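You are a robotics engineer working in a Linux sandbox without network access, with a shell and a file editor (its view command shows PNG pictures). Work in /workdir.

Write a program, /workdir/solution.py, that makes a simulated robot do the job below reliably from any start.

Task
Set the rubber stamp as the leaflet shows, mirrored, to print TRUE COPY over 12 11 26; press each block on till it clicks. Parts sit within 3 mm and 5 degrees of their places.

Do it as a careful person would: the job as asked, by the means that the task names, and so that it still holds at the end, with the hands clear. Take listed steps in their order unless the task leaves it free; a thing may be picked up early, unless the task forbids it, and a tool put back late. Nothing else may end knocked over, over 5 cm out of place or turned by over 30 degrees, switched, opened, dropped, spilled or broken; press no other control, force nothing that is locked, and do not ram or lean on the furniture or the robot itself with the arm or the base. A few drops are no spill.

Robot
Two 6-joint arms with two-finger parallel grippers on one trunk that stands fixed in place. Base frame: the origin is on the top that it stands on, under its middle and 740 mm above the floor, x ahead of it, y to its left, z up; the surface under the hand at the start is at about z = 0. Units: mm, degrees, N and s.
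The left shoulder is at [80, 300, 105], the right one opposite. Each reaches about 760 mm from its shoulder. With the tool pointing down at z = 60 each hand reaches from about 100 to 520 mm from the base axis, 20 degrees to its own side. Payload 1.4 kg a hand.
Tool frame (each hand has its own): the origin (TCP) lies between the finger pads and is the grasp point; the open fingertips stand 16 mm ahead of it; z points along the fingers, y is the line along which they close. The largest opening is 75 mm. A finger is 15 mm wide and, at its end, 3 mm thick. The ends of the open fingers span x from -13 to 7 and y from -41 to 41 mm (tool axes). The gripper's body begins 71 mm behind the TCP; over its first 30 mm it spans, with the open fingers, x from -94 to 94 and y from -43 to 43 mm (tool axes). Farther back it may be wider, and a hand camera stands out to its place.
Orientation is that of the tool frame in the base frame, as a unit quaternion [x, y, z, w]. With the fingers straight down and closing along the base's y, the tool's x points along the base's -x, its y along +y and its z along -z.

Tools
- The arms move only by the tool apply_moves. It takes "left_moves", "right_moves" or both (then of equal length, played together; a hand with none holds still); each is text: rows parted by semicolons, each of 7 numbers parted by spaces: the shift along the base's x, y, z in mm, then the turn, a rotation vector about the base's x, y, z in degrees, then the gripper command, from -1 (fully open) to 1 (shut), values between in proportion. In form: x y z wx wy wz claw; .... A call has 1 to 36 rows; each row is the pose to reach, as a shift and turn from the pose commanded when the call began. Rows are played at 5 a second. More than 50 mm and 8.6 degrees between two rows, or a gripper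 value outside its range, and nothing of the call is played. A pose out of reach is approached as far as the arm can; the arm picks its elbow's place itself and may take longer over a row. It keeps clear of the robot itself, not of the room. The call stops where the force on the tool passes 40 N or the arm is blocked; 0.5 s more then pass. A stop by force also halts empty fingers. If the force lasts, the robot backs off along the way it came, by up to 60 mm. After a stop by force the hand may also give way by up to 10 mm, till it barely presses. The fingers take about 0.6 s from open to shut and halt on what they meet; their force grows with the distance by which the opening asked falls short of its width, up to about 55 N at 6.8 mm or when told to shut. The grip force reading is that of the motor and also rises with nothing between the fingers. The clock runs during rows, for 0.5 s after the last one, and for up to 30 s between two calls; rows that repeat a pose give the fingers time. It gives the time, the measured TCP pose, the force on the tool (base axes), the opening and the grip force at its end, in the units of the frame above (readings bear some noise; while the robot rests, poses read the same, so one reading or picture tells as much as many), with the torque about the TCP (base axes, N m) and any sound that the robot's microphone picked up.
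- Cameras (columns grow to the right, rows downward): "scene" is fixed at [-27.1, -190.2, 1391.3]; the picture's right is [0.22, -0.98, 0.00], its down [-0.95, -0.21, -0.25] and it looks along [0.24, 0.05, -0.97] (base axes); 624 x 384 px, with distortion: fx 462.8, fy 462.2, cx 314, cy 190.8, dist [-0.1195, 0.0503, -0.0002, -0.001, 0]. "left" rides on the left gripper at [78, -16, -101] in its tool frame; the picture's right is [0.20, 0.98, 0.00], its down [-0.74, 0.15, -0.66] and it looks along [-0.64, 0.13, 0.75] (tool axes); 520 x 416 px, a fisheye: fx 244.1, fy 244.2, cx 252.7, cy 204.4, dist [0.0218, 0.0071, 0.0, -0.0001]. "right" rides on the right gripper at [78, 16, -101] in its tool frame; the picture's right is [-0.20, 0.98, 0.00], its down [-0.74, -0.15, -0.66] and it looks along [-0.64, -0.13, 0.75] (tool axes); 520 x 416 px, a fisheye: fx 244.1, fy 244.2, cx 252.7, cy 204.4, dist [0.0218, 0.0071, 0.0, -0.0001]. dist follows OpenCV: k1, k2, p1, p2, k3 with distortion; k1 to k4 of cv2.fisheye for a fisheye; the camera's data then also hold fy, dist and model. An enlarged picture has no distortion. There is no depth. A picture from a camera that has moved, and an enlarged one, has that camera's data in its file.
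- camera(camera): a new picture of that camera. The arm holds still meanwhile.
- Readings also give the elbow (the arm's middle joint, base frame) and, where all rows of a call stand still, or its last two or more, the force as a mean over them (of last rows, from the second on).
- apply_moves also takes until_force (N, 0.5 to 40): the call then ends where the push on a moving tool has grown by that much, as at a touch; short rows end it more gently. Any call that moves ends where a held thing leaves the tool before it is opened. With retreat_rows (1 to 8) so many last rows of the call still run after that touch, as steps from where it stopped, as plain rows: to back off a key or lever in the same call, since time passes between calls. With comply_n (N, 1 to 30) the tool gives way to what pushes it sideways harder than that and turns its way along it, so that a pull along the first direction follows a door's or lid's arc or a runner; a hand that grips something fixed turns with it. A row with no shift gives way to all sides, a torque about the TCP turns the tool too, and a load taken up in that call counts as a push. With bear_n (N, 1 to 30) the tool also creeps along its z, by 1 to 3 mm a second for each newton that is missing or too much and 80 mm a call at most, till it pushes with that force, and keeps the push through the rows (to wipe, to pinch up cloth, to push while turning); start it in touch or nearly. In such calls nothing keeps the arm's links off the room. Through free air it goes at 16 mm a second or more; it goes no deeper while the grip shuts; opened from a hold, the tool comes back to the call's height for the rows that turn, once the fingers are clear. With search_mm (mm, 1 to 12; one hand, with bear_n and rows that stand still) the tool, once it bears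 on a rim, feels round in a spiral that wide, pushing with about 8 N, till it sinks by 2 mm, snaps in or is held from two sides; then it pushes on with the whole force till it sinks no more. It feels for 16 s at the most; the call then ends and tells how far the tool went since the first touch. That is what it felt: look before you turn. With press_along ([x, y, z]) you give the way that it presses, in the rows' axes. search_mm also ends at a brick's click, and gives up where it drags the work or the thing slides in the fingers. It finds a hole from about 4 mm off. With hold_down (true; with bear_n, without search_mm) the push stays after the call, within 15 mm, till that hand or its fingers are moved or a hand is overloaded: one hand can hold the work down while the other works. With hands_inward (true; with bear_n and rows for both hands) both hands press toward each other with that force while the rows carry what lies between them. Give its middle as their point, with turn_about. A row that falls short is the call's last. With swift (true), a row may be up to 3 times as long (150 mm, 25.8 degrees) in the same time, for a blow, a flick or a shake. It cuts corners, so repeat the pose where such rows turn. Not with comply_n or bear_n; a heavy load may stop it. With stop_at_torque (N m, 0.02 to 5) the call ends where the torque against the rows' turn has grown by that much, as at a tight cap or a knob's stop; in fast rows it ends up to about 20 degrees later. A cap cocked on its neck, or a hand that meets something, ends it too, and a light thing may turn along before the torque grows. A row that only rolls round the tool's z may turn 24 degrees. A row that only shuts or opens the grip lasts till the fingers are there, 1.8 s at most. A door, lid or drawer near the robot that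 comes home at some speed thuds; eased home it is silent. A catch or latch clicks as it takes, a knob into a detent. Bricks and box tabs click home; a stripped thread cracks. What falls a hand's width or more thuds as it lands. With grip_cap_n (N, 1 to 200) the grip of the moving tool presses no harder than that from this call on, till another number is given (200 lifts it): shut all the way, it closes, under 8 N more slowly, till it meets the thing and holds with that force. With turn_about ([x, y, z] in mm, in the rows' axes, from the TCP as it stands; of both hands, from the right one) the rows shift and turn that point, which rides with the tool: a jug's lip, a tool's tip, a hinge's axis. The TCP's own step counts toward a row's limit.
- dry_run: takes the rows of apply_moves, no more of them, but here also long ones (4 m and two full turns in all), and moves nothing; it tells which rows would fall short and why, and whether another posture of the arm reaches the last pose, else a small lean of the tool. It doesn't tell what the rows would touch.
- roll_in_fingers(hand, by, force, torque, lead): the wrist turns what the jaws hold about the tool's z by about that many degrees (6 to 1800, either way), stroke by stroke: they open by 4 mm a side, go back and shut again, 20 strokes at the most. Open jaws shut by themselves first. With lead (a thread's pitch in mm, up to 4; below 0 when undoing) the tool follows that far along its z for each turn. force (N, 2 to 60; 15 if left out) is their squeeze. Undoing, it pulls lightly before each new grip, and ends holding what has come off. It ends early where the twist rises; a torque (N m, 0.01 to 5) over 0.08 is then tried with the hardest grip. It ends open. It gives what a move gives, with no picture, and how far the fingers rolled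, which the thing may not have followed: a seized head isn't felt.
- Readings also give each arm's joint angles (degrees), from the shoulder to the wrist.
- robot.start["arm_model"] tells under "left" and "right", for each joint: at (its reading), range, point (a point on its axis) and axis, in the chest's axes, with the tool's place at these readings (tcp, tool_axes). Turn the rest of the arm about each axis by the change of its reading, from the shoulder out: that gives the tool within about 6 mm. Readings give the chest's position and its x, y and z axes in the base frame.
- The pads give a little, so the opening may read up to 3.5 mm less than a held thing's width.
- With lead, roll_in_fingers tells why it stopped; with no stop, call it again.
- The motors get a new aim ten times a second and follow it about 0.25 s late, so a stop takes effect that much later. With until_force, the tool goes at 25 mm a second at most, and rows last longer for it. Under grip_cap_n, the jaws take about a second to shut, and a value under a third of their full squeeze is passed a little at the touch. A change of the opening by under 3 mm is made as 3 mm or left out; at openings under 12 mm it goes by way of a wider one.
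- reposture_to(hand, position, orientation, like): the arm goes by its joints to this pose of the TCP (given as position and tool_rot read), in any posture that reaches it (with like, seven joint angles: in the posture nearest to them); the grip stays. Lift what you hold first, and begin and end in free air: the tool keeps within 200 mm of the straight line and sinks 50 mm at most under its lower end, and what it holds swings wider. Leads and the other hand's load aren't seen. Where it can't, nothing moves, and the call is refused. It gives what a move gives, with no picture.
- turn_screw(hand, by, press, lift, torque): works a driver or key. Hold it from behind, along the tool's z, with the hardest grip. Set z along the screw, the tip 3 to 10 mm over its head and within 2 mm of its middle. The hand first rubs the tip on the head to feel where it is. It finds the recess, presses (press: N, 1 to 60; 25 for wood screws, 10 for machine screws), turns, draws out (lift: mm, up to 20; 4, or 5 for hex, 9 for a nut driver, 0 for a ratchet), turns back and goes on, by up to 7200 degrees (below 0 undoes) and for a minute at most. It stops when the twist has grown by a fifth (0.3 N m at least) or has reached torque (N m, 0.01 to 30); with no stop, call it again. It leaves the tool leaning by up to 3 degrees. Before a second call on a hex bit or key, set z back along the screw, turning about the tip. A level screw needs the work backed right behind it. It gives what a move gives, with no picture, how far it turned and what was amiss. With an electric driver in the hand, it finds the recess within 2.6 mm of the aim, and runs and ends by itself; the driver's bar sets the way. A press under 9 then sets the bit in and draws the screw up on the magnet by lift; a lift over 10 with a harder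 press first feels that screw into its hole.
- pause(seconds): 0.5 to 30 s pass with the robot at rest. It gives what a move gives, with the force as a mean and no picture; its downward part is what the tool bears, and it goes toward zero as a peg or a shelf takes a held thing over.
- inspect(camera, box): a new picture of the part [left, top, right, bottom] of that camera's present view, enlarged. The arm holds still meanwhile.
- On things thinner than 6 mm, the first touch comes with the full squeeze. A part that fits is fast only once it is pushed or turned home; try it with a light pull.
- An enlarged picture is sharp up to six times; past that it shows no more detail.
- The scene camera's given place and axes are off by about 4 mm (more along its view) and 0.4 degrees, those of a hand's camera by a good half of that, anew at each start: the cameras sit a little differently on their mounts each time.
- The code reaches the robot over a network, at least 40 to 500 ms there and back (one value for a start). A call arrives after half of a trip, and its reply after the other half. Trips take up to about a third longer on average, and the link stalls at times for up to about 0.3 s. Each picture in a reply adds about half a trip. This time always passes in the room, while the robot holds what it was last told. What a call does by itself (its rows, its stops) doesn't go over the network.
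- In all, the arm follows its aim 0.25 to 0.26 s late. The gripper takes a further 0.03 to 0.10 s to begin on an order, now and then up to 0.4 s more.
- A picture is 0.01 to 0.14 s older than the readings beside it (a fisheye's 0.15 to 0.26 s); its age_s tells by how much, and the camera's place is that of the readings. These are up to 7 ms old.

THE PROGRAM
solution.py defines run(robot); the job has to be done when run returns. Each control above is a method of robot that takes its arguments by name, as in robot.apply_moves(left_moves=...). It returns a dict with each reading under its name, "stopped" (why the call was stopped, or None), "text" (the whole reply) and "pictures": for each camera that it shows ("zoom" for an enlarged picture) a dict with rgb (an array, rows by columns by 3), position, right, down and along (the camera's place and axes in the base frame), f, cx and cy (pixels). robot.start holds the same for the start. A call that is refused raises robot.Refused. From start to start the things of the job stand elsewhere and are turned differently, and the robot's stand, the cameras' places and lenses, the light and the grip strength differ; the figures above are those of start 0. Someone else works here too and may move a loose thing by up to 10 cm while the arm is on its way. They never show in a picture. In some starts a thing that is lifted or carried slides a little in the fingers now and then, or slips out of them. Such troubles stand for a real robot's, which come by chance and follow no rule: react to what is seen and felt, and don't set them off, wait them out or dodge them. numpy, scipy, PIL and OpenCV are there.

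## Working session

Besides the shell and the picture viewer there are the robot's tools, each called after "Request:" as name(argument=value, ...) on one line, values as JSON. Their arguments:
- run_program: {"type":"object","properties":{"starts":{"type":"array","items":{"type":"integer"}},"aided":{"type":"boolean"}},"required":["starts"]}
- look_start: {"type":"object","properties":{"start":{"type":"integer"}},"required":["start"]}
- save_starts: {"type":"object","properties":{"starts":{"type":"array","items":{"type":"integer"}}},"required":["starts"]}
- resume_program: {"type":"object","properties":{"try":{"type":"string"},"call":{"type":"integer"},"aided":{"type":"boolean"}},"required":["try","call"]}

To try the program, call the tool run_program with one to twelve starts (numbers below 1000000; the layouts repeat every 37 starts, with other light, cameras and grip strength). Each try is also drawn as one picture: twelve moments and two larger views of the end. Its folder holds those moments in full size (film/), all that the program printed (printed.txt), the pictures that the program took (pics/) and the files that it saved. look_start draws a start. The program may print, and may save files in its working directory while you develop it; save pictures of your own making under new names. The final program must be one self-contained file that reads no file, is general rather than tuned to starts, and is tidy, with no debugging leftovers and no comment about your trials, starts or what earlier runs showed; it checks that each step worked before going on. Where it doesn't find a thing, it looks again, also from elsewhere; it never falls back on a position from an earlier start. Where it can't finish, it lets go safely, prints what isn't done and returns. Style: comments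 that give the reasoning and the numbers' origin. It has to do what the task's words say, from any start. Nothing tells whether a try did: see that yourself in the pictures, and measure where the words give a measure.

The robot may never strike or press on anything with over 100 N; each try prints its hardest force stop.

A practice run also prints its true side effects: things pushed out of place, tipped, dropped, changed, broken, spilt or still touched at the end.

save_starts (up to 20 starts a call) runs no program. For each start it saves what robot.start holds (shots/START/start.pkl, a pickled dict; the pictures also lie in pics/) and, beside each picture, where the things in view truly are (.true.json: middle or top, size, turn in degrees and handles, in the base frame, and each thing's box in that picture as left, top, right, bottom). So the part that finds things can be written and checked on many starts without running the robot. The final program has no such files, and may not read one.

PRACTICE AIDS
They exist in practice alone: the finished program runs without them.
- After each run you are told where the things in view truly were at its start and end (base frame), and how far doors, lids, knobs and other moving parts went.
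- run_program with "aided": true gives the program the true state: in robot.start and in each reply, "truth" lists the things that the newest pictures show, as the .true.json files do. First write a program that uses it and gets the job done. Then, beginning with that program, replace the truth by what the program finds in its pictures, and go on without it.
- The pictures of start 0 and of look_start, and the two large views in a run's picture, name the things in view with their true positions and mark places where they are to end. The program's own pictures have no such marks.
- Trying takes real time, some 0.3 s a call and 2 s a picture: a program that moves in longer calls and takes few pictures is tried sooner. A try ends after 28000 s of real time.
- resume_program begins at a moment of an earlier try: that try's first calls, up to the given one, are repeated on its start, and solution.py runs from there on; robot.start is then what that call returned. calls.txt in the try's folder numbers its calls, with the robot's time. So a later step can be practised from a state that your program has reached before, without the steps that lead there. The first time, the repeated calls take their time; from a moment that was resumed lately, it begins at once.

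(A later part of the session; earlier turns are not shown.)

```bash
cd /workdir/dev; cat p7_job.py
```

```text
# ------------------------------------------------------------------------------------------------
# The job
# ------------------------------------------------------------------------------------------------

CELLS = grid(np.arange(-125, 726, 25), np.arange(-675, 676, 25), [0])   # the table within reach
CELLS = CELLS[np.abs(norm(np.abs(CELLS[:, :2] - [ARM_ROOT[0], 0]) + [0, ARM_ROOT[1]]) - 350) < 290]
WIDE = (100, 0, 410, 310)       # the part of a hand camera's picture that the gripper leaves free


def catch(offset):
    """How likely the socket is to slip over its stud from so far off: it does from about 1 mm."""
    return 0.9 * np.exp(-(np.abs(offset) ** 3).sum(-1))


class Job:
    def __init__(self, robot):
        self.robot = robot
        self.room, self.calibration = Room(), Calibration()
        self.arms = [Arm(robot, side, self.calibration, self.room) for side in SIDES]
        self.arms[0].other, self.arms[1].other = self.arms[::-1]
        self.unseen = np.ones(len(CELLS))           # falls each time a cell has been in view
        self.bare = np.zeros(len(CELLS), bool)      # the cell has shown the table's colour
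        self.interest = np.ones(len(CELLS))
        self.current = None                         # the block that is being worked on
        self.searches = 0                           # wide looks since a block was last lost

    # Getting to know the room

    def scene(self):
        rows, columns = self.robot.start['pictures']['scene']['rgb'].shape[:2]
        picture = self.robot.inspect(camera='scene', box=[0, 0, columns, rows])['pictures']['zoom']
        view = View(picture, camera_pose(picture))
        view.covered = draw_balls(view, MAST[:-3, :3], MAST[:-3, 3], 3)
        for arm in self.arms:
            centres, radii = arm.balls(arm.q, arm.width)
            view.covered |= draw_balls(view, centres[:len(LIMBS)], radii[:len(LIMBS)], 8)
            view.covered |= draw_hand(view, arm.side, arm.T, arm.width, 12)
        return view

    def find_stand(self):
        """Finds mount and leaflet roughly. The arms hide much, so it looks before and after they draw back."""
        views = [self.scene()]
        for arm in self.arms:
            arm.learn_fingertips()
            arm.travel(REST)
        views.append(self.scene())
        for group in (views, *([arm] for arm in self.arms)):
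            if group is not views:
                group = [group[0].picture((52, 0, 468, 416))]
            mount, score = find_mount(group)
            note('mount', mount[:3, 3], yaw_of(mount), score) #dev
            # The leaflet stands some 300 mm behind one of the mount's long sides and faces it.
            sides = [mount, mount @ pose(spin(2, 180))]
            found = [find_leaflet(group, (*place(T, [0, 310, 0])[:2], yaw_of(T)), (132, 132, 32)) for T in sides]
            k = int(found[1][1] > found[0][1])
            note('leaflet', found[k][0][:3, 3], yaw_of(found[k][0]), found[k][1]) #dev
            if score > 0.1 and found[k][1] > 0.35:
                self.room.mount, self.room.leaflet = sides[k], found[k][0]
                self.calibration.guess_mount(sides[k])
                return
        raise Trouble('the mount and its leaflet were not found')

    def calibrate(self, arm):
        """Looks at the studs from postures that differ as much as may be in the wrist."""
        used, good = [], 0
        while good < 4 and len(used) < 8:
            q, costs = viewpoints(arm, self.room.mount[:3, 3], (90, 140, 200, 270), 35 if good < 2 else 20)
            if not len(q):
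                break
            spread = norm((q[:, None] - np.array(used or [REST])) * [1, 1, 1, 1.5, 1.5, 0.5]).min(1)
            used.append(q[np.argmin(costs - (np.minimum(spread, 70) / 25 if used else 0))])
            arm.travel(used[-1])
            doubt = 8 if good > 1 else 20 if good else 44
            view = arm.zoom(place(self.room.mount, CORNERS * [*PLATE + doubt, 0]))
            mount = search_studs(view, self.room.mount)
            if mount is None:
                continue
            for _ in range(2):
                fit = fit_mount(view, mount, self.room.filled, (20, 20, 20, 6, 6, 6))
                mount = fit.T
            note('calib', arm.side, used[-1], round(fit.support, 2), round(fit.length)) #dev
            if fit.support > 0.6:
                if (inv(self.room.mount) @ mount)[0, 0] < 0:
                    self.calibration.guess_mount(flat(*mount[:2, 3], yaw_of(mount)))
                good += arm.learn_mount(view, fit)[1]
        note('calibrated', arm.side, self.calibration.x[Calibration.FIRST[arm.side]:][:16], self.calibration.x[-3:]) #dev
        return good

    def obstacles(self):
        leaflet = [(self.room.leaflet @ SHEET @ pose(p=(0, 148, 0)), np.array([215, 152, 5.0])),
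                   (self.room.leaflet, np.array([215, 100, 8.0]))]
        return self.room.stand_boxes() + leaflet + [(pose(p=arm.root), np.array([45, 45, 105.0])) for arm in self.arms]

    def sweep(self, view):
        """Brings the list of loose blocks up to date with a view; gives the patch of each that it shows."""
        room = self.room
        known = view.outline(place(room.leaflet, LEAFLET), 4 * view.scale(room.leaflet[:3, 3]))
        known |= view.outline(place(room.mount, grid([-79, 79], [-37, 37], [0, 20])))
        known |= draw_balls(view, MAST[:8, :3], MAST[:8, 3], 0)
        seen = view.shows(CELLS, 10) & (norm(CELLS - view.eye) < 620) & ~hidden(view.eye, CELLS + UP, self.obstacles())
        self.unseen[seen] *= 0.15
        self.bare[seen] |= view.sample(view.table, view.pixels(CELLS[seen])) > 0.5
        patches = {}
        for point, pixels in find_blobs(view, block_mask(view) & ~known):
            ring = cv2.dilate(pixels.astype(np.uint8), np.ones((9, 9))).astype(bool) & ~pixels & ~view.covered
            border = pixels[[0, -1]].any() or pixels[:, [0, -1]].any()
            if border or view.table[ring].mean() < 0.25 or norm(CELLS - point).min() > 40 or norm(point - view.eye) > 650:
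                continue
            loose = [b for b in room.blocks if b not in patches and norm(b.at - point) < 20]
            block = min(loose, key=lambda b: norm(b.at - point), default=None)
            if block is None:
                block = Block(point)
                room.blocks.append(block)
                note('   new block', point) #dev
            elif not block.known:
                block.T[:3, 3] = point
            patches[block] = pixels
        for block in [b for b in room.blocks if b not in patches]:
            probes = block.at + 5 * CORNERS
            if view.shows(probes, 4).all() and view.sample(view.table, view.pixels(probes)).mean() > 0.8:
                note('   block gone', block.at, block.glyph) #dev
                self.forget(block)
        return patches

    def forget(self, block):
        """A block is not where it was. It will not be far, so the search starts anew from there."""
        if block in self.room.blocks:
            self.room.blocks.remove(block)
        self.unseen[:] = np.maximum(self.unseen, np.exp(-(norm(CELLS - block.at) / 250) ** 2))
        self.interest = 0.02 + np.exp(-(norm(CELLS - block.at) / 150) ** 2)
        self.searches = 0

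    def missing(self):
        return len(PLACES) - len(self.room.filled) - len(self.room.blocks)

    def survey(self):
        """One more wide look, from where it shows most of the table that has not been seen."""
        best = (0, None, None)
        weights = self.unseen * self.interest
        for arm in self.arms:
            q = np.array([(swing, *posture, 90, roll) for swing in range(-100, 141, 20) for roll in (-90, 0, 90)
                          for posture in ((-32, 68, 80), (-8, 75, 82), (18, 92, 82), (40, 118, 60))], float)
            q = q[arm.clearance(q) > 25]
            for angles, camera in zip(q, arm.forward(q) @ arm.eye):
                pixels = lens_pixels(arm.lens, place(inv(camera), CELLS))
                shown = np.nonzero((np.abs(pixels - [255, 110]) < [140, 100]).all(1) & (norm(CELLS - camera[:3, 3]) < 560))[0]
                gain = weights[shown][~hidden(camera[:3, 3], CELLS[shown] + UP, self.obstacles())].sum()
                gain /= 1 + np.abs(angles - arm.q).max() / 400
                if gain > best[0]:
                    best = gain, arm, angles, shown
        gain, arm, angles, shown = best
        note('survey', arm.side, angles, round(gain, 1), 'missing', self.missing()) #dev
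        self.unseen[shown] *= 0.7
        self.searches += 1
        arm.travel(angles)
        view = arm.picture(WIDE)
        self.sweep(view)
        return view

    def get_ready(self):
        self.find_stand()
        for arm in sorted(self.arms, key=lambda arm: norm(arm.root - self.room.mount[:3, 3])):
            self.calibrate(arm)
        self.interest = 0.05 + np.exp(-(norm(CELLS - self.room.mount[:3, 3]) / 330) ** 2)
        self.place_leaflet()

    def place_leaflet(self):
        """The scene camera's error leaves the leaflet 30 mm in doubt; a calibrated hand camera does better."""
        leaflet = self.room.leaflet
        for arm in sorted(self.arms, key=lambda arm: -np.abs(arm.q - REST).max()):
            q = np.array([(swing, shoulder, 85, 60, 90, 0) for swing in range(-40, 81, 10) for shoulder in (-30, -10)], float)
            q = q[arm.clearance(q) > 40]
            offs = [np.abs(lens_pixels(arm.lens, place(inv(camera) @ leaflet, LEAFLET)) - [255, 130]).max()
                    for camera in arm.forward(q) @ arm.eye]
            if len(q):
                arm.travel(q[np.argmin(offs)])
                view = arm.picture(WIDE)
                found, score = find_leaflet([view], (*leaflet[:2, 3], yaw_of(leaflet)), (48, 48, 8))
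                note('leaflet', found[:3, 3], yaw_of(found), score) #dev
                if score > 0.35:
                    self.room.leaflet = found
                    self.sweep(view)
                    return

    # Handling one block

    def look_at(self, block):
        """Measures how a block lies, and reads its glyph if that is up."""
        options = []
        for arm in self.arms:
            q, costs = viewpoints(arm, block.at, (55, 90, 140, 200), 10)
            reach = norm(block.at[:2] - arm.root[:2])
            costs = costs + np.abs(q - arm.q).max(1, initial=0) / 120 + abs(reach - 300) / 200
            costs += min(block.failures, 3) * CHANCE.random(len(q))     # after a failure, from another side
            options += [(cost, arm, angles) for cost, angles in zip(costs, q)]
        if not options:
            raise Trouble('a block cannot be looked at')
        _, arm, angles = min(options, key=lambda option: option[0])
        arm.travel(angles)
        view = arm.zoom(block.at + CORNERS * [42, 42, 10])
        patches = self.sweep(view)
        if block not in patches:
            if block in self.room.blocks:
                raise Trouble('a block is not plain to see')
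            return
        fit = resting_block(view, patches[block])
        if fit is None:
            raise Trouble('how a block lies is not plain')
        block.T, block.known, block.glyph = arm.learn_table(view, fit), True, None
        note('look', arm.side, block.at, 'up', block.T[2, :3]) #dev
        if block.upright:
            reading = read_glyph(view, block.T)
            if reading is None:
                block.known = False
                raise Trouble('a glyph cannot be read')
            block.glyph, block.T = reading

    def confirm(self, arm, block):
        """From just over the grip: the block is still there, turned as it was, with the glyph that was read."""
        view = arm.zoom(block.at + CORNERS * [34, 34, 12])
        self.sweep(view)
        if block not in self.room.blocks:
            raise Trouble('a block has been moved')
        boxes = [box for b in self.room.blocks if b is not block for box in block_boxes(b.T)] + self.room.stand_boxes()
        if hidden(view.eye, place(block.T, CORNERS * BLOCK * 0.8), boxes).mean() > 0.4:
            note('   hidden from the hover') #dev
            return      # from here it is behind something, so the last look has to do
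        fit = fit_block(view, block.T, on_face(block.T, 3, 4, 1.5, 1), 7.0, boxes)
        note('   confirm', round(fit.support, 2), round(fit.length), round(face_doubt(view, fit.T, boxes), 2), twist(inv(block.T) @ fit.T)) #dev
        plain = fit.support > 0.6 and fit.length > 30 and face_doubt(view, fit.T, boxes) < 0.9
        reading = read_glyph(view, fit.T) if plain and block.glyph else None
        if not plain or reading and (reading[0] != block.glyph or apart(reading[1], fit.T)[1] > 90):
            block.known = False
            raise Trouble('a block is no longer as it was seen')
        block.T = arm.learn_table(view, fit)

    def pick(self, block, grip):
        arm = grip.arm
        arm.travel(arm.inverse(shifted(block.T @ grip.T, HOVER * UP)))
        self.confirm(arm, block)
        if grip.clearance(block.T, block)[0] < min(grip.room, 0) - 2.5:
            raise Trouble('something is in the way of the fingers')
        goal = block.T @ grip.T
        arm.slide(shifted(goal, HOVER * 0.6 * UP), goal, step=10)
        if arm.settle(TIP, place(goal, TIP), 1.7) > 5:
            block.known = False
            raise Trouble('the fingers did not get down round a block')
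        arm.fingers(0.0)
        in_hand = squared(inv(arm.T) @ block.T)
        note('   gripped', twist(inv(goal) @ arm.T), round(arm.width - block_width(in_hand), 1)) #dev
        if not block_width(in_hand) - 2.5 < arm.width < grip.width + 0.5:      # the pads give by about 1 mm
            block.known = False
            raise Trouble('the fingers did not close on a block as they should')
        if arm.width > block_width(in_hand) + 0.5:      # taken askew, it has stayed so
            in_hand[:3, :3] = (inv(arm.T) @ block.T)[:3, :3]
        arm.load, arm.held, arm.origin = block, inv(arm.eye) @ in_hand, arm.T
        self.room.blocks.remove(block)
        arm.rise()

    def measure_load(self, arm, view):
        """The block may have slid between the fingers, so it is measured where it is held.

        Gives the covariance of its x and y. If it is too much in the shade, it counts as held where it was taken.
        """
        in_hand = squared(arm.eye @ arm.held)
        boxes = [self.room.type_boxes()[k] for k in self.room.filled]
        fit = fit_block(view, arm.T @ in_hand, on_face(spin(0, 90) @ in_hand[:3, :3], 2, 3, 0.7, 1.2), 5.0, boxes)
        note('   held', round(fit.support, 2), round(fit.length), twist(inv(arm.T @ in_hand) @ fit.T), np.sqrt(np.diag(fit.covariance))) #dev
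        if fit.support < 0.6 or fit.length < 12 or arm.width > block_width(in_hand) + 0.5:
            return np.diag([4.0, 0.5])
        arm.held = inv(arm.T @ arm.eye) @ fit.T
        return fit.covariance[:2, :2]

    def let_go(self, arm, rest):
        block, arm.load = arm.load, None
        block.T, block.known = rest, False
        self.room.blocks.append(block)
        arm.fingers(OPEN)
        arm.rise()

    def put_down(self, arm, tool, rest):
        """Lets the load go from this pose of the tool, but as low as it must be to touch the table."""
        arm.travel(arm.inverse(shifted(tool, HOVER * UP)))
        view = arm.zoom(np.concatenate([place(arm.T, TIP + 16 * CORNERS), rest[:3, 3] + CORNERS * [28, 28, 8]]))
        self.measure_load(arm, view)
        view.covered |= view.outline(place(arm.carried, CORNERS * (BLOCK + 4)))
        self.sweep(view)
        if any(norm(block.at - rest[:3, 3]) < 22 for block in self.room.blocks):
            raise Trouble('the place for a block is no longer free')
        put = tool @ inv(arm.grip)
        goal = shifted(tool, np.clip(on_table(put[:3, :3])[2, 3] - put[2, 3], -3, 15) * UP)
        arm.slide(shifted(goal, 5 * UP))
        arm.slide(shifted(goal, -1.0 * UP), step=4)
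        note('   down', (arm.T - goal)[:3, 3], 'up', arm.carried[2, :3]) #dev
        self.let_go(arm, rest)

    def put_back(self, arm):
        """Puts the load down as it was taken, in its old place or the nearest free one."""
        block = arm.load
        grip = Grip(arm, inv(block.T) @ arm.origin)
        shifts = np.pad(self.spots(block) - block.at[:2], ((0, 0), (0, 1)))
        rests = shifted(block.T, shifts[np.argsort(norm(shifts))[:120]])
        gaps = norm(rests[:, None, :3, 3] - np.array([b.at for b in self.room.blocks] + [1e4 * UP])).min(1)
        costs = (norm(rests[:, :3, 3] - block.at) + 20 * np.maximum(2 - grip.clearance(rests, None), 0)
                 + 1000 * ((gaps < 24) | (grip.joint_room(rests) < 3)) + 15 * block.failures * CHANCE.random(len(rests)))
        self.put_down(arm, rests[costs.argmin()] @ grip.T, rests[costs.argmin()])

    # Setting a block

    def see_mount(self, arm, index, boxes):
        """A picture of the fingers and of the mount round one place, and the mount's pose as it shows it."""
        room = self.room
        around = place(room.mount, np.clip(STUDS[index] * [1, 0, 0] + CORNERS * [45, 30, 0], -70, 70) + 8 * UP)
        view = arm.zoom(np.concatenate([around, place(arm.T, TIP + 13 * CORNERS)]))
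        fit = fit_mount(view, room.mount, room.filled, (2.5, 2.5, 2, 0.7, 0.7, 0.9), 7.0, boxes)
        note('   mount', round(fit.support, 2), round(fit.length), twist(inv(room.mount) @ fit.T), np.sqrt(np.diag(fit.covariance))) #dev
        if fit.support < 0.5 or fit.length < 60:
            raise Trouble('the mount is not plain to see')
        self.calibration.loosen_mount()
        return view, arm.learn_mount(view, fit)[0]

    def offer(self, arm, index):
        """Steers the load from over its place to 4 mm over its stud. Gives that place's pose and the doubt about it."""
        # It goes down well clear of its neighbour, 1.4 mm from its place, and only then moves up to it.
        aside = -4.0 * has_neighbour(index)
        arm.travel(arm.inverse(self.room.mount @ shifted(seat(index), [aside, 0, 36]) @ arm.grip))
        view, mount = self.see_mount(arm, index, block_boxes(arm.carried))
        before = arm.carried #dev
        doubt = self.measure_load(arm, view) + np.eye(2)
        home = mount @ seat(index)
        grip = Grip(arm, arm.grip)
        note('   off', twist(inv(home) @ arm.carried), 'tip', place(arm.grip, TIP), 'reach', round(finger_reach(arm.grip), 1)) #dev
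        self.info = dict(index=index, side=arm.side, eye=place(inv(arm.carried), view.eye), prior=twist(inv(arm.carried) @ before), cov=doubt, call=len(_LOG)) #dev
        if grip.joint_room(home, 9) < 1 or grip.clearance(home, None, (25,))[0] < -3 \
                or aside and finger_reach(arm.grip) > 9 + arm.load.failures:
            raise Trouble('the block sits badly in the fingers')
        arm.slide(*(home @ pose(p=p) @ arm.grip for p in ((aside, 0, 25), (aside, 0, 11), (aside / 5, 0, 10))), step=6)
        return home, doubt

    def peck(self, arm, home, aim):
        """Sets the load down lightly at an aim in its place's frame; gives where it has come to rest."""
        foot = place(inv(arm.grip), -BLOCK[2] * UP)
        arm.settle(foot, place(home, [*aim, -BLOCK[2]])[:2], 0.4, WRIST)
        above = place(inv(home) @ arm.T, foot) + BLOCK[2] * UP
        arm.dip(above[2] + 1)
        note('   peck', aim, above, place(inv(home) @ arm.T, foot) + BLOCK[2] * UP, arm.force) #dev
        self.info.setdefault('pecks', []).append((aim, above, place(inv(home) @ arm.T, foot) + BLOCK[2] * UP, twist(inv(home) @ arm.carried))) #dev
        return np.r_[above[:2], place(inv(home) @ arm.T, foot)[2] + BLOCK[2]]

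    def press(self, arm, forces):
        """Presses harder and harder till there is a click, and eases off again."""
        clicks, touching, middle = arm.clicks, arm.q, inv(arm.grip)[:3, 3]
        for force in forces:
            arm.bear(middle, force)
            note('   bear', force, arm.force, place(arm.T, middle) - place(arm.forward(touching), middle)) #dev
            self.info['force'] = force #dev
            if arm.clicks > clicks:
                break
        arm.ease(touching)
        return arm.clicks > clicks

    def fit_on(self, arm, index):
        """Feels for the stud, at the likeliest spots first, and presses the load on it."""
        home, doubt = self.offer(arm, index)
        spots = grid(np.arange(-6, 6.1, 0.5), np.arange(-4, 4.1, 0.5))
        chance = (1 + (spots @ np.linalg.inv(doubt) * spots).sum(1) / 6) ** -4
        heights, level = [], 4.2
        for _ in range(12):
            *at, height = self.peck(arm, home, spots[np.argmax(catch(spots[:, None] - spots) @ chance)])
            if height > 14:
                break           # it has come down on its neighbour
            # On the stud's top a block is 6 mm above its place; with its socket over the stud, about 2.
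            heights.append(height)
            if height < max(level, np.median(heights) - 2.5):
                # Friction keeps back about 3 N. More force than is needed could unseat the mount.
                if self.press(arm, (12, 17, 21, 25, 28, 31, 34)[:6 + (arm.load.failures > 1)]):
                    return
                level = min(level, height - 2.5 * (len(heights) > 3))
            chance *= 1 - catch(spots - at)
            arm.dip(height - 12)
        arm.rise()

    def set_block(self, block, grip, index):
        arm, room = grip.arm, self.room
        self.pick(block, grip)
        clicks = arm.clicks
        try:
            for _ in range(2):
                if arm.clicks == clicks:
                    self.fit_on(arm, index)
        finally:
            # Whatever else happens, a block that has clicked must be let go: the mount would come up with it.
            if arm.clicks > clicks:
                arm.load = None
                room.filled.add(index)
        if arm.load is not None:
            raise Trouble('a block did not go on its stud')
        self.info['seated'] = twist(inv(room.mount @ seat(index)) @ arm.carried) #dev
        arm.fingers(OPEN)
        arm.rise()
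        others = [room.type_boxes()[k] for k in room.filled - {index}]
        view, mount = self.see_mount(arm, index, [])
        fit = fit_block(view, mount @ seat(index), (0.7, 0.7, 3, 2, 2, 2), 4.0, others)
        note('SET', index, block.glyph, grip.arm.side, grip.heading, grip.lean, 'pecks', len(self.info['pecks']), 'force', self.info.get('force'), round(fit.support, 2), round(fit.length), twist(inv(mount @ seat(index)) @ fit.T)) #dev
        _SETS.append(dict(self.info, lean=grip.lean, heading=grip.heading)) #dev

    # The whole

    def spots(self, block):
        """Places on the table with bare table all round them."""
        bare = CELLS[self.bare, :2]
        ringed = (norm(bare[:, None] - bare) < 40).sum(1) >= 8
        return np.concatenate([bare[ringed & (bare[:, 0] > 90)], [block.at[:2]]])

    def advance(self):
        """One step toward filling the next place."""
        room, index = self.room, len(self.room.filled)
        blocks = [b for b in room.blocks if b.glyph == PLACES[index][0]] or [b for b in room.blocks if b.glyph is None]
        if self.missing() > 0 and self.searches < (10 if blocks else 30):
            self.survey()
            return
        if not blocks:
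            for block in room.blocks:
                block.known, block.glyph = False, None
            self.searches, self.unseen[:] = 0, 1
            raise Trouble(f'no block with the {PLACES[index][0]} was found')
        self.current = block = min(blocks, key=lambda b: (b.failures, b is not self.current, b.at[1]))
        if not block.known:
            self.look_at(block)
            return
        final = setting_grips(self.arms, room.mount, index)
        grips = usable(final, block) if block.glyph else []
        if grips:
            self.set_block(block, grips[block.failures // 2 % len(grips)], index)
            return
        plan = plan_carry(self.arms, block, self.spots(block), final)
        if plan is None:
            block.known = False
            raise Trouble('there is no way to take a block')
        grip, put, rest = plan
        self.pick(block, grip)
        self.put_down(grip.arm, put @ grip.T, rest)

    def recover(self):
        """Leaves both hands empty, open and clear of things."""
        for arm in self.arms:
            if arm.load is not None:
                arm.fingers(0.0)
                if arm.width < 10:      # it has slipped out
                    note('LOST', arm.T[:3, 3], place(inv(self.room.mount), arm.T[:3, 3])) #dev
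                    arm.load.T = flat(*arm.T[:2, 3], 0)
                    self.forget(arm.load)
                    arm.load = None
            if arm.load is None and arm.opening != OPEN:
                arm.fingers(OPEN)
            for _ in range(2):
                if arm.among_things():
                    arm.rise()
            arm.fall_in_step()
            if arm.load is not None:
                self.put_back(arm)

    def work(self):
        """Goes on till all is set, or till 25 steps have failed since a block was last set."""
        troubles, shaken = [], False
        while len(self.room.filled) < len(PLACES):
            if len(_LOG) > 1500: raise Trouble('too many calls') #dev
            try:
                if shaken:
                    self.recover()
                shaken = False
                self.advance()
            except Trouble as trouble:
                note('TROUBLE', trouble) #dev
                troubles.append(len(self.room.filled))
                shaken = True
                if self.current is not None:
                    self.current.failures += 1
                if troubles.count(troubles[-1]) > 25:
                    raise


def run(robot):
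    job = Job(robot)
    try:
        job.get_ready()
        job.work()
    except Trouble as trouble:
        print('Not done:', trouble, len(job.room.filled))
        job.recover()
    for arm in job.arms:
        arm.travel(REST)
```

```bash
cd /workdir/dev; cat p1_geom.py p2_vision.py
```

```text
"""Sets the rubber stamp: TRUE COPY over 12 11 26, mirrored, in the leaflet's order.

The 14 type blocks lie on their sides. Each is gripped with the hand leaning one way and put down
with the hand leaning the other way, which stands it up. Its glyph is read from above, and when its
turn has come it is gripped again, steered over its stud by the hand camera, and pressed till it
clicks. The arms' readings are several mm and degrees off, so the studs also serve to calibrate them.

Units: mm, degrees, N. Poses are 4 x 4 matrices in the base frame unless a comment says otherwise.
"""
import itertools
import math

import cv2
import numpy as np
from scipy.optimize import least_squares
from scipy.spatial.transform import Rotation

# ------------------------------------------------------------------------------------------------
# Poses
# ------------------------------------------------------------------------------------------------

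UP = np.array([0.0, 0.0, 1.0])
DOWN = np.diag([-1.0, 1.0, -1.0])       # the tool's axes with the fingers straight down


def rot(vector):
    return Rotation.from_rotvec(np.array(vector, float), degrees=True).as_matrix()


def rotvec(R):
    return Rotation.from_matrix(R).as_rotvec(degrees=True)


def spin(axis, angle):
    """Rotation matrices about the x, y or z axis (0, 1, 2) for an array of angles."""
    a = np.radians(angle)
    i, j = (axis + 1) % 3, (axis + 2) % 3
    R = np.zeros(np.shape(a) + (3, 3))
    R[..., axis, axis] = 1
    R[..., i, i] = R[..., j, j] = np.cos(a)
    R[..., j, i] = np.sin(a)
    R[..., i, j] = -np.sin(a)
    return R


def pose(R=np.eye(3), p=(0, 0, 0)):
    p = np.asarray(p, float)
    T = np.zeros(np.broadcast_shapes(R.shape[:-2], p.shape[:-1]) + (4, 4))
    T[..., :3, :3], T[..., :3, 3], T[..., 3, 3] = R, p, 1
    return T


def flat(x, y, yaw, z=0.0):
    """The pose of a level thing."""
    return pose(spin(2, yaw), np.stack(np.broadcast_arrays(x, y, z), -1))


def yaw_of(T):
    return math.degrees(math.atan2(T[1, 0], T[0, 0]))


def inv(T):
    R = np.swapaxes(T[..., :3, :3], -1, -2)
    return pose(R, -(R @ T[..., :3, 3:])[..., 0])


def place(T, points):
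    """Points (n x 3) carried by one pose or by an array of poses."""
    points = np.asarray(points, float)
    if points.ndim == 1:
        return T[..., :3, :3] @ points + T[..., :3, 3]
    return points @ np.swapaxes(T[..., :3, :3], -1, -2) + T[..., None, :3, 3]


def shifted(T, by):
    return pose(T[..., :3, :3], T[..., :3, 3] + by)


def twist(T):
    """Shift and turn of a pose as six numbers; nudge() is the reverse."""
    return np.concatenate([T[..., :3, 3], rotvec(T[..., :3, :3])], -1)


def nudge(d):
    return pose(rot(d[3:]), d[:3])


def apart(A, B):
    """Distance and angle between two poses."""
    return norm(A[:3, 3] - B[:3, 3]), norm(rotvec(A[:3, :3].T @ B[:3, :3]))


def norm(v):
    return np.linalg.norm(v, axis=-1)


def unit(v):
    return v / np.maximum(norm(v), 1e-9)[..., None]


def grid(*axes):
    return np.stack(np.meshgrid(*axes, indexing='ij'), -1).reshape(-1, len(axes)).astype(float)


# ------------------------------------------------------------------------------------------------
# Kinematics. The lengths and ranges are those of robot.start['arm_model'], written for the right
# arm in closed form; the left arm is its mirror image.
# ------------------------------------------------------------------------------------------------

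SIDES = {'right': 1, 'left': -1}
ARM_ROOT = np.array([60.0, -300.0, 105.0])
SHOULDER_OUT, UPPER_ARM, FOREARM, WRIST_DROP, ELBOW_ZERO = 20.0, 264.0, 252.2, 74.0, 103.77
WRIST_TO_TCP = np.array([44.0, 0.0, 166.3])
JOINT_MIN = np.array([-148.0, -88, 16, -88, 2, -118])      # the elbow is straight at 14
JOINT_MAX = np.array([173.0, 118, 175, 88, 178, 118])


def mirror(side, T):
    m = np.array([1, SIDES[side], 1, 1.0])
    return T * m[:, None] * m


def chain(side, q):
    """The tool's pose, and the places of shoulder, elbow, joint 4, wrist and the wrist's motor."""
    q = np.asarray(q, float)
    A = spin(2, q[..., 0])
    shoulder = ARM_ROOT + A[..., 0] * SHOULDER_OUT
    elbow = shoulder + (A @ spin(1, q[..., 1]))[..., 2] * UPPER_ARM
    fourth = elbow + (A @ spin(1, q[..., 1] + q[..., 2] - ELBOW_ZERO))[..., 0] * FOREARM
    B = A @ spin(1, q[..., 1] + q[..., 2] + q[..., 3] - 180)
    wrist = fourth - B[..., 2] * WRIST_DROP
    R = B @ spin(0, 90 - q[..., 4]) @ DOWN @ spin(2, q[..., 5])
    joints = np.stack([shoulder, elbow, fourth, wrist, wrist + 45 * B[..., 0]], -2)
    return mirror(side, pose(R, wrist + R @ WRIST_TO_TCP)), joints * [1, SIDES[side], 1]


def forward(side, q):
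    return chain(side, q)[0]


def jacobian(side, q, point=(0, 0, 0)):
    """The shift of a point of the tool for one degree of each joint (3 x 6)."""
    return (place(forward(side, q + 0.01 * np.eye(6)), point) - place(forward(side, q), point)).T / 0.01


def inverse(side, T):
    """Joint angles for tool poses (elbow up); NaN where the arm is too short."""
    T = mirror(side, T)
    R = T[..., :3, :3]
    w = T[..., :3, 3] - R @ WRIST_TO_TCP - ARM_ROOT
    q1 = np.degrees(np.arctan2(w[..., 1], w[..., 0]))
    R = spin(2, -q1) @ R
    q5 = 90 - np.degrees(np.arcsin(np.clip(R[..., 1, 2], -1, 1)))
    pitch = np.arctan2(-R[..., 0, 2], -R[..., 2, 2])
    out = norm(w[..., :2]) - SHOULDER_OUT + WRIST_DROP * np.sin(pitch)
    up = w[..., 2] + WRIST_DROP * np.cos(pitch)
    d = np.hypot(out, up)
    d = np.where((d < UPPER_ARM + FOREARM) & (d > 50), d, np.nan)
    q2 = np.degrees(np.arctan2(out, up) - np.arccos((UPPER_ARM ** 2 + d * d - FOREARM ** 2) / (2 * UPPER_ARM * d)))
    q3 = 90 + ELBOW_ZERO - np.degrees(np.arccos((UPPER_ARM ** 2 + FOREARM ** 2 - d * d) / (2 * UPPER_ARM * FOREARM)))
    roll = DOWN @ spin(0, q5 - 90) @ spin(1, -np.degrees(pitch)) @ R
    q6 = np.degrees(np.arctan2(roll[..., 1, 0], roll[..., 0, 0]))
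    return np.stack([q1, q2, q3, np.degrees(pitch) + 180 - q2 - q3, q5, q6], -1)


def joint_room(q):
    """Degrees left to the nearest joint end; far below zero where there is no solution."""
    return np.nan_to_num(np.minimum(q - JOINT_MIN, JOINT_MAX - q), nan=-99.0).min(-1)


def levers(q):
    """For each joint, the level reach of the weight that it bears, in units of 300 mm."""
    q2, q3, q4, q5 = np.moveaxis(np.radians(q[..., 1:5]), -1, 0)
    forearm = FOREARM * np.cos(q2 + q3 - math.radians(ELBOW_ZERO))
    wrist = (WRIST_DROP + 70 * np.sin(q5)) * np.sin(q2 + q3 + q4)
    return np.stack([0 * q2, UPPER_ARM * np.sin(q2) + (2 * forearm + wrist) / 3, forearm + wrist / 2, wrist,
                     70 * np.cos(q5), 0 * q2], -1) / 300
# ------------------------------------------------------------------------------------------------
# The parts, measured in enlarged pictures.
# Block frame: origin in the middle of the cream body, y toward the glyph's head, z out of its face.
# Mount frame: origin in the middle of the black plate's top, y toward the row of letters.
# ------------------------------------------------------------------------------------------------

BLOCK = np.array([7.3, 9.1, 8.6])       # half sizes of the body
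BLOCK_ROUNDING = 0.45
RELIEF = 1.8                            # the red glyph stands this far proud of it
PLATE = np.array([76.0, 34.0])          # half sizes
PLATE_Z = 82.0
STUD = np.array([4.0, 5.0, 3.0])        # half sizes
STUD_ROUNDING = 0.8
CRADLE = np.array([83.0, 40.0])         # half sizes of the wooden stand that holds the mount
BOARD = np.array([99.0, 49.0, 10.0])    # half sizes and height of the board under it
CORNERS = grid([-1, 1], [-1, 1], [-1, 1])

# The leaflet is an A3 sheet that leans back on a stand; its frame lies in the middle of its foot.
SHEET = pose(spin(0, 63), (0, -96, 0))
LEAFLET = np.array([(x, y, z) for x in (-210, 210) for y, z in ((-96, 0), (96, 0), (39, 265))], float)
# Its six drawings: left, right, bottom, top on the sheet, and lightness against the paper's.
DRAWINGS = [(-192, -70, 167, 218, 0.2), (-60, 62, 160, 212, 0.45), (73, 195, 160, 212, 0.45),
            (-195, -73, 30, 85, 0.55), (-62, 60, 45, 100, 0.3), (72, 194, 36, 91, 0.3)]


def arc(x, y, rx, ry, start, end):
    return [(x + rx * math.cos(a), y + ry * math.sin(a)) for a in np.radians(np.linspace(start, end, 14))]


# The glyphs' strokes as they print; on a block they are mirrored.
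STROKE = 2.0
BOWL = [(-4.4, -6.3), (-4.4, 6.3)] + arc(0.9, 2.9, 3.5, 3.4, 90, -90) + [(-4.4, -0.5)]
GLYPHS = {
    'T': [[(-4.7, 6.3), (4.7, 6.3)], [(0, 6.3), (0, -6.3)]],
    'R': [BOWL, [(0, -0.5), (4.4, -6.3)]],
    'U': [[(-4.4, 6.3)] + arc(0, -2, 4.4, 4.3, 180, 360) + [(4.4, 6.3)]],
    'E': [[(4.4, 6.3), (-4.4, 6.3), (-4.4, -6.3), (4.4, -6.3)], [(-4.4, 0), (2.7, 0)]],
    'C': [arc(0, 0, 4.7, 6.3, 45, 315)],
    'O': [arc(0, 0, 4.7, 6.3, 0, 180), arc(0, 0, 4.7, 6.3, 180, 360)],
    'P': [BOWL],
    'Y': [[(-4.7, 6.3), (0, 0), (4.7, 6.3)], [(0, 0), (0, -6.3)]],
    '1': [[(-3, 3.6), (0.5, 6.3), (0.5, -6.3)], [(-3, -6.3), (3.6, -6.3)]],
    '2': [arc(0, 2.7, 4.2, 3.6, 165, -40) + [(-4.4, -6.3), (4.4, -6.3)]],
    '6': [arc(0, -2.5, 4.2, 3.8, 0, 360), [(-4.2, -2.5)] + arc(1, 0, 5.2, 6.3, 180, 65)],
}

# Glyph, stud and leaflet step of each place. Seen from above the text runs from right to left.
PLACES = ([(g, x, 20.0, 0) for g, x in zip('TRUE', (61, 45, 29, 13))]
          + [(g, x, 20.0, 1) for g, x in zip('COPY', (-13, -29, -45, -61))]
          + [(g, x, -20.0, 2) for g, x in zip('121126', (50, 34, 8, -8, -34, -50))])
STUDS = np.array([(x, y, 0.0) for _, x, y, _ in PLACES])


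# ------------------------------------------------------------------------------------------------
# Pictures
# ------------------------------------------------------------------------------------------------

def ramp(x, low, high):
    return np.clip((x - low) / (high - low), 0, 1)


def camera_pose(picture):
    axes = np.array([picture['right'], picture['down'], picture['along']], float).T
    return pose(Rotation.from_matrix(axes).as_matrix(), picture['position'])


def lens_pixels(picture, points):
    """Where points of the camera's frame fall in its whole, distorted picture."""
    points = np.atleast_2d(points)
    r = np.maximum(norm(points[:, :2]), 1e-6)
    k = picture['dist']
    if picture.get('model') == 'fisheye':
        t = np.arctan2(r, points[:, 2])
        bent = t * (1 + k[0] * t ** 2 + k[1] * t ** 4)
    else:
        t = np.minimum(r / np.maximum(points[:, 2], 1e-6), 1.5)
        bent = t * (1 + k[0] * t ** 2 + k[1] * t ** 4)
    return points[:, :2] * (picture['f'] * bent / r)[:, None] + [picture['cx'], picture['cy']]


class View:
    """An enlarged (so undistorted) picture, its camera's pose, and its colours sorted by material."""

    def __init__(self, picture, camera):
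        self.camera = camera
        self.f, self.centre = picture['f'], np.array([picture['cx'], picture['cy']])
        self.rgb = cv2.GaussianBlur(np.asarray(picture['rgb'], np.float32), (0, 0), 0.8)
        self.size = np.array(self.rgb.shape[1::-1])
        red, green, blue = (cv2.GaussianBlur(self.rgb, (0, 0), 0.6)[..., c] + 6 for c in range(3))
        # Log ratios of the channels do not change with the light's strength.
        self.greenness = np.log(green / red)
        self.warmth = np.log(red / blue)
        self.light = green
        # In red, cream blocks and bright studs both stand out best; the root evens out the grain.
        self.relief = np.sqrt(self.rgb[..., 0])
        self.covered = np.zeros(green.shape, bool)      # pixels known to show the robot
        # The green table is in every picture and serves as the measure for cast and exposure.
        table = self.greenness > 0.15
        self.table_green = np.median(self.greenness[table]) if table.mean() > 0.01 else 0.3
        self.table_light = np.median(green[table]) if table.mean() > 0.01 else 80.0
        self.table = self.greenness > 0.55 * self.table_green
        self.red = self.greenness < -0.6

    @property
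    def eye(self):
        return self.camera[:3, 3]

    def pixels(self, points):
        p = (np.asarray(points, float) - self.eye) @ self.camera[:3, :3]
        return p[..., :2] / np.maximum(p[..., 2:], 1e-3) * self.f + self.centre

    def on_level(self, pixels, z):
        """The points at height z that these pixels show."""
        xy = (np.asarray(pixels, float) - self.centre) / self.f
        rays = np.concatenate([xy, np.ones_like(xy[..., :1])], -1) @ self.camera[:3, :3].T
        return self.eye + rays * ((z - self.eye[2]) / np.minimum(rays[..., 2:], -1e-3))

    def scale(self, point):
        """Pixels to the millimetre at a point."""
        return self.f / max((point - self.eye) @ self.camera[:3, 2], 1.0)

    def inside(self, pixels, border=0):
        return ((pixels >= border) & (pixels <= self.size - 1 - border)).all(-1)

    def sample(self, image, pixels):
        """Values at pixels (any shape x 2), interpolated; zero outside the picture."""
        uv = np.clip(pixels, -9, 9999).astype(np.float32).reshape(-1, 2)
        n = len(uv)
        uv = np.resize(uv, (n // 1024 + 1, 1024, 2))    # remap wants a map of moderate sides
        values = cv2.remap(image.astype(np.float32, copy=False), uv, None, cv2.INTER_LINEAR)
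        return values.reshape(-1, *image.shape[2:])[:n].reshape(pixels.shape[:-1] + image.shape[2:])

    def shows(self, points, border=0):
        """Which points are in the picture and not behind the robot."""
        pixels = self.pixels(points)
        return self.inside(pixels, border) & (self.sample(self.covered, pixels) < 0.5)

    def outline(self, points, grow=0):
        """Mask of the convex outline of some points."""
        mask = np.zeros(self.rgb.shape[:2], np.uint8)
        points = points[(points - self.eye) @ self.camera[:3, 2] > 5]
        if len(points) < 3:
            return mask > 0
        hull = cv2.convexHull(np.clip(self.pixels(points), -2e4, 2e4).astype(np.int32))
        cv2.fillConvexPoly(mask, hull, 1)
        if grow >= 1:
            cv2.polylines(mask, [hull], True, 1, int(2 * grow))
        return mask > 0


def hidden(eye, points, boxes):
    """Which points lie behind one of the boxes (pose, half sizes), seen from the eye."""
    result = np.zeros(len(points), bool)
    for T, half in boxes:
        Ti = inv(T)
        start = place(Ti, eye)
        ray = place(Ti, points) - start
        ray[np.abs(ray) < 1e-9] = 1e-9
        a, b = (-half - start) / ray, (half - start) / ray
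        enter, leave = np.minimum(a, b).max(1), np.maximum(a, b).min(1)
        result |= (enter < leave) & (leave > 0) & (enter < 1 - 0.6 / norm(ray))
    return result


def box_edges(half, radius, eye, centre=np.zeros(3), shiny=False):
    """Sample points on a rounded box's visible edges: place, direction, and a direction to the lighter side.

    The last is zero for edges between two visible faces, where either side may be the lighter.
    Of a shiny box only the top is plain. It is bright as far round as it mirrors what is above it.
    """
    rows = []
    for k, si, sj in itertools.product(range(3), (-1, 1), (-1, 1)):
        along, corner = np.eye(3)[k], np.roll([0.0, si, sj], k)
        middle = centre + corner * (half - radius)
        sight = unit((eye - middle) * (1 - along))
        facing = (unit(eye - middle) * corner)[corner != 0]
        if shiny:
            if corner[2] <= 0:
                continue
            normal = unit(sight + corner * [1, 1, 0])
            lighter = -corner * [1, 1, 0]
        elif facing.max() < 0.1:
            continue                    # hidden, or behind a face so foreshortened that its edges run together
        elif facing.min() < 0:
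            normal = unit(corner - sight * (corner @ sight))
            lighter = -normal
        else:
            normal, lighter = unit(corner), np.zeros(3)
        for t in np.linspace(-1, 1, int(2 * half[k] / 1.2)) * (half[k] - radius - 0.8):
            rows.append([middle + radius * normal + t * along, along, lighter])
    return np.array(rows).reshape(-1, 3, 3)


class Fit:
    """A pose found in a picture and the covariance of its twist.

    support: the share of its edges that were found. length: how many mm of plain edge it explains.
    """

    def __init__(self, T, covariance, support=0.0, length=0.0):
        self.T, self.covariance, self.support, self.length = T, covariance, support, length


def edge_pixels(view, T, edges):
    """Each sample's pixel, the directions along and across its edge, and which side is lighter (0: either)."""
    uv, ahead, aside = (view.pixels(place(T, edges[:, 0] + 0.01 * step)) for step in (0, edges[:, 1], edges[:, 2]))
    along = (ahead - uv) / norm(ahead - uv)[:, None]
    across = along[:, ::-1] * [1, -1]
    return uv, along, across, np.sign(((aside - uv) * across).sum(1))


def likely_shifts(view, T, edges, span):
    """The three shifts across the view, up to span mm, at which the edges best meet the picture's."""
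    scale = view.scale(T[:3, 3])
    uv, _, across, sense = edge_pixels(view, T, edges)
    steps = np.arange(-span, span + 0.1, 0.5)
    shifts = grid(steps, steps)
    at = uv + scale * shifts[:, None]
    rise = view.sample(view.relief, at + 0.6 * scale * across) - view.sample(view.relief, at - 0.6 * scale * across)
    rise = np.where(sense == 0, np.abs(rise), rise * sense) * view.inside(at, scale)
    score = (np.clip(rise / 2, -0.3, 1).mean(1) - 0.03 * (norm(shifts) / span) ** 2).astype(np.float32)
    peaks = np.nonzero(score == cv2.dilate(score.reshape(len(steps), -1), np.ones((7, 7))).ravel())[0]
    return shifts[peaks[np.argsort(-score[peaks])[:3]]] @ view.camera[:3, :2].T


def fit_edges(view, expected, edges_at, sigma, span=0.0):
    """Moves a pose till its edges lie on the picture's.

    edges_at: gives the visible edge samples for a pose.
    sigma: how well shift and turn are known beforehand, in the thing's own axes.
    span: how far (mm) to search first, if the pose may be off by more than 2 mm.
    """
    prior = np.diag(1 / np.square(np.array(sigma, float)))
    best = Fit(expected, np.linalg.inv(prior))

    def shown(T):
        edges = edges_at(T)
        return edges[view.shows(place(T, edges[:, 0]), 6)]

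    def merit(fit):
        off = twist(inv(expected) @ fit.T)
        return fit.length - 0.5 * off @ prior @ off
    edges = shown(expected)
    if len(edges) < 12:
        return best
    for shift in likely_shifts(view, expected, edges, span) if span else [0]:
        fit = Fit(shifted(expected, shift), None)
        for reaches in ((2.0, 1.4, 1.0), (0.7, 0.5)):
            edges = shown(fit.T)
            fit = snap_edges(view, fit.T, edges, expected, prior, reaches) if len(edges) >= 12 else best
        best = max(best, fit, key=merit)
    return best


def snap_edges(view, T, edges, expected, prior, reaches):
    """Rounds of finding the nearest edges, within so many mm to both sides, and moving the pose to them."""
    scale, points = view.scale(T[:3, 3]), edges[:, 0]
    for reach in reaches:
        uv, along, across, sense = edge_pixels(view, T, edges)
        n = int(max(2, round(reach * scale))) + 2
        steps = np.arange(-n, n + 1.0)
        strip = uv[:, None, None] + steps[:, None, None] * across[:, None, None] \
            + np.array([-1.5, 0, 1.5])[:, None] * along[:, None, None]
        profile = view.sample(view.relief, strip).mean(2)
        slope = profile[:, 2:] - profile[:, :-2]
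        slope = np.where(sense[:, None] == 0, np.abs(slope), slope * sense[:, None])
        best = 1 + (slope[:, 1:-1] * (1 - 0.4 * (steps[2:-2] / n) ** 2)).argmax(1)
        left, peak, right = (slope[np.arange(len(best)), best + d] for d in (-1, 0, 1))
        offset = best + 1 - n + np.clip(0.5 * (left - right) / np.minimum(left - 2 * peak + right, -1e-6), -1, 1)
        peak = peak * (peak >= np.maximum(left, right))
        found = uv + offset[:, None] * across
        J = np.stack([((view.pixels(place(T @ nudge(0.01 * d), points)) - uv) * across).sum(1) / 0.01
                      for d in np.eye(6)], 1)
        miss = offset
        for _ in range(3):
            # Neighbouring samples err alike, so each counts as good to 0.3 mm only.
            weight = ramp(peak, 0.1, 0.4) / (1 + (miss / (0.35 * reach * scale + 0.3)) ** 2) ** 2 / (0.3 * scale) ** 2
            information = J.T @ (J * weight[:, None]) + prior
            T = T @ nudge(np.linalg.solve(information, J.T @ (weight * miss) - prior @ twist(inv(expected) @ T)))
            miss = ((found - view.pixels(place(T, points))) * across).sum(1)
    near = np.exp(-(miss / max(0.25 * scale, 0.9)) ** 2)
    return Fit(T, np.linalg.inv(information), np.mean((peak > 0.16) & (near > 0.37)), 1.2 * near @ ramp(peak, 0.1, 0.7))
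```

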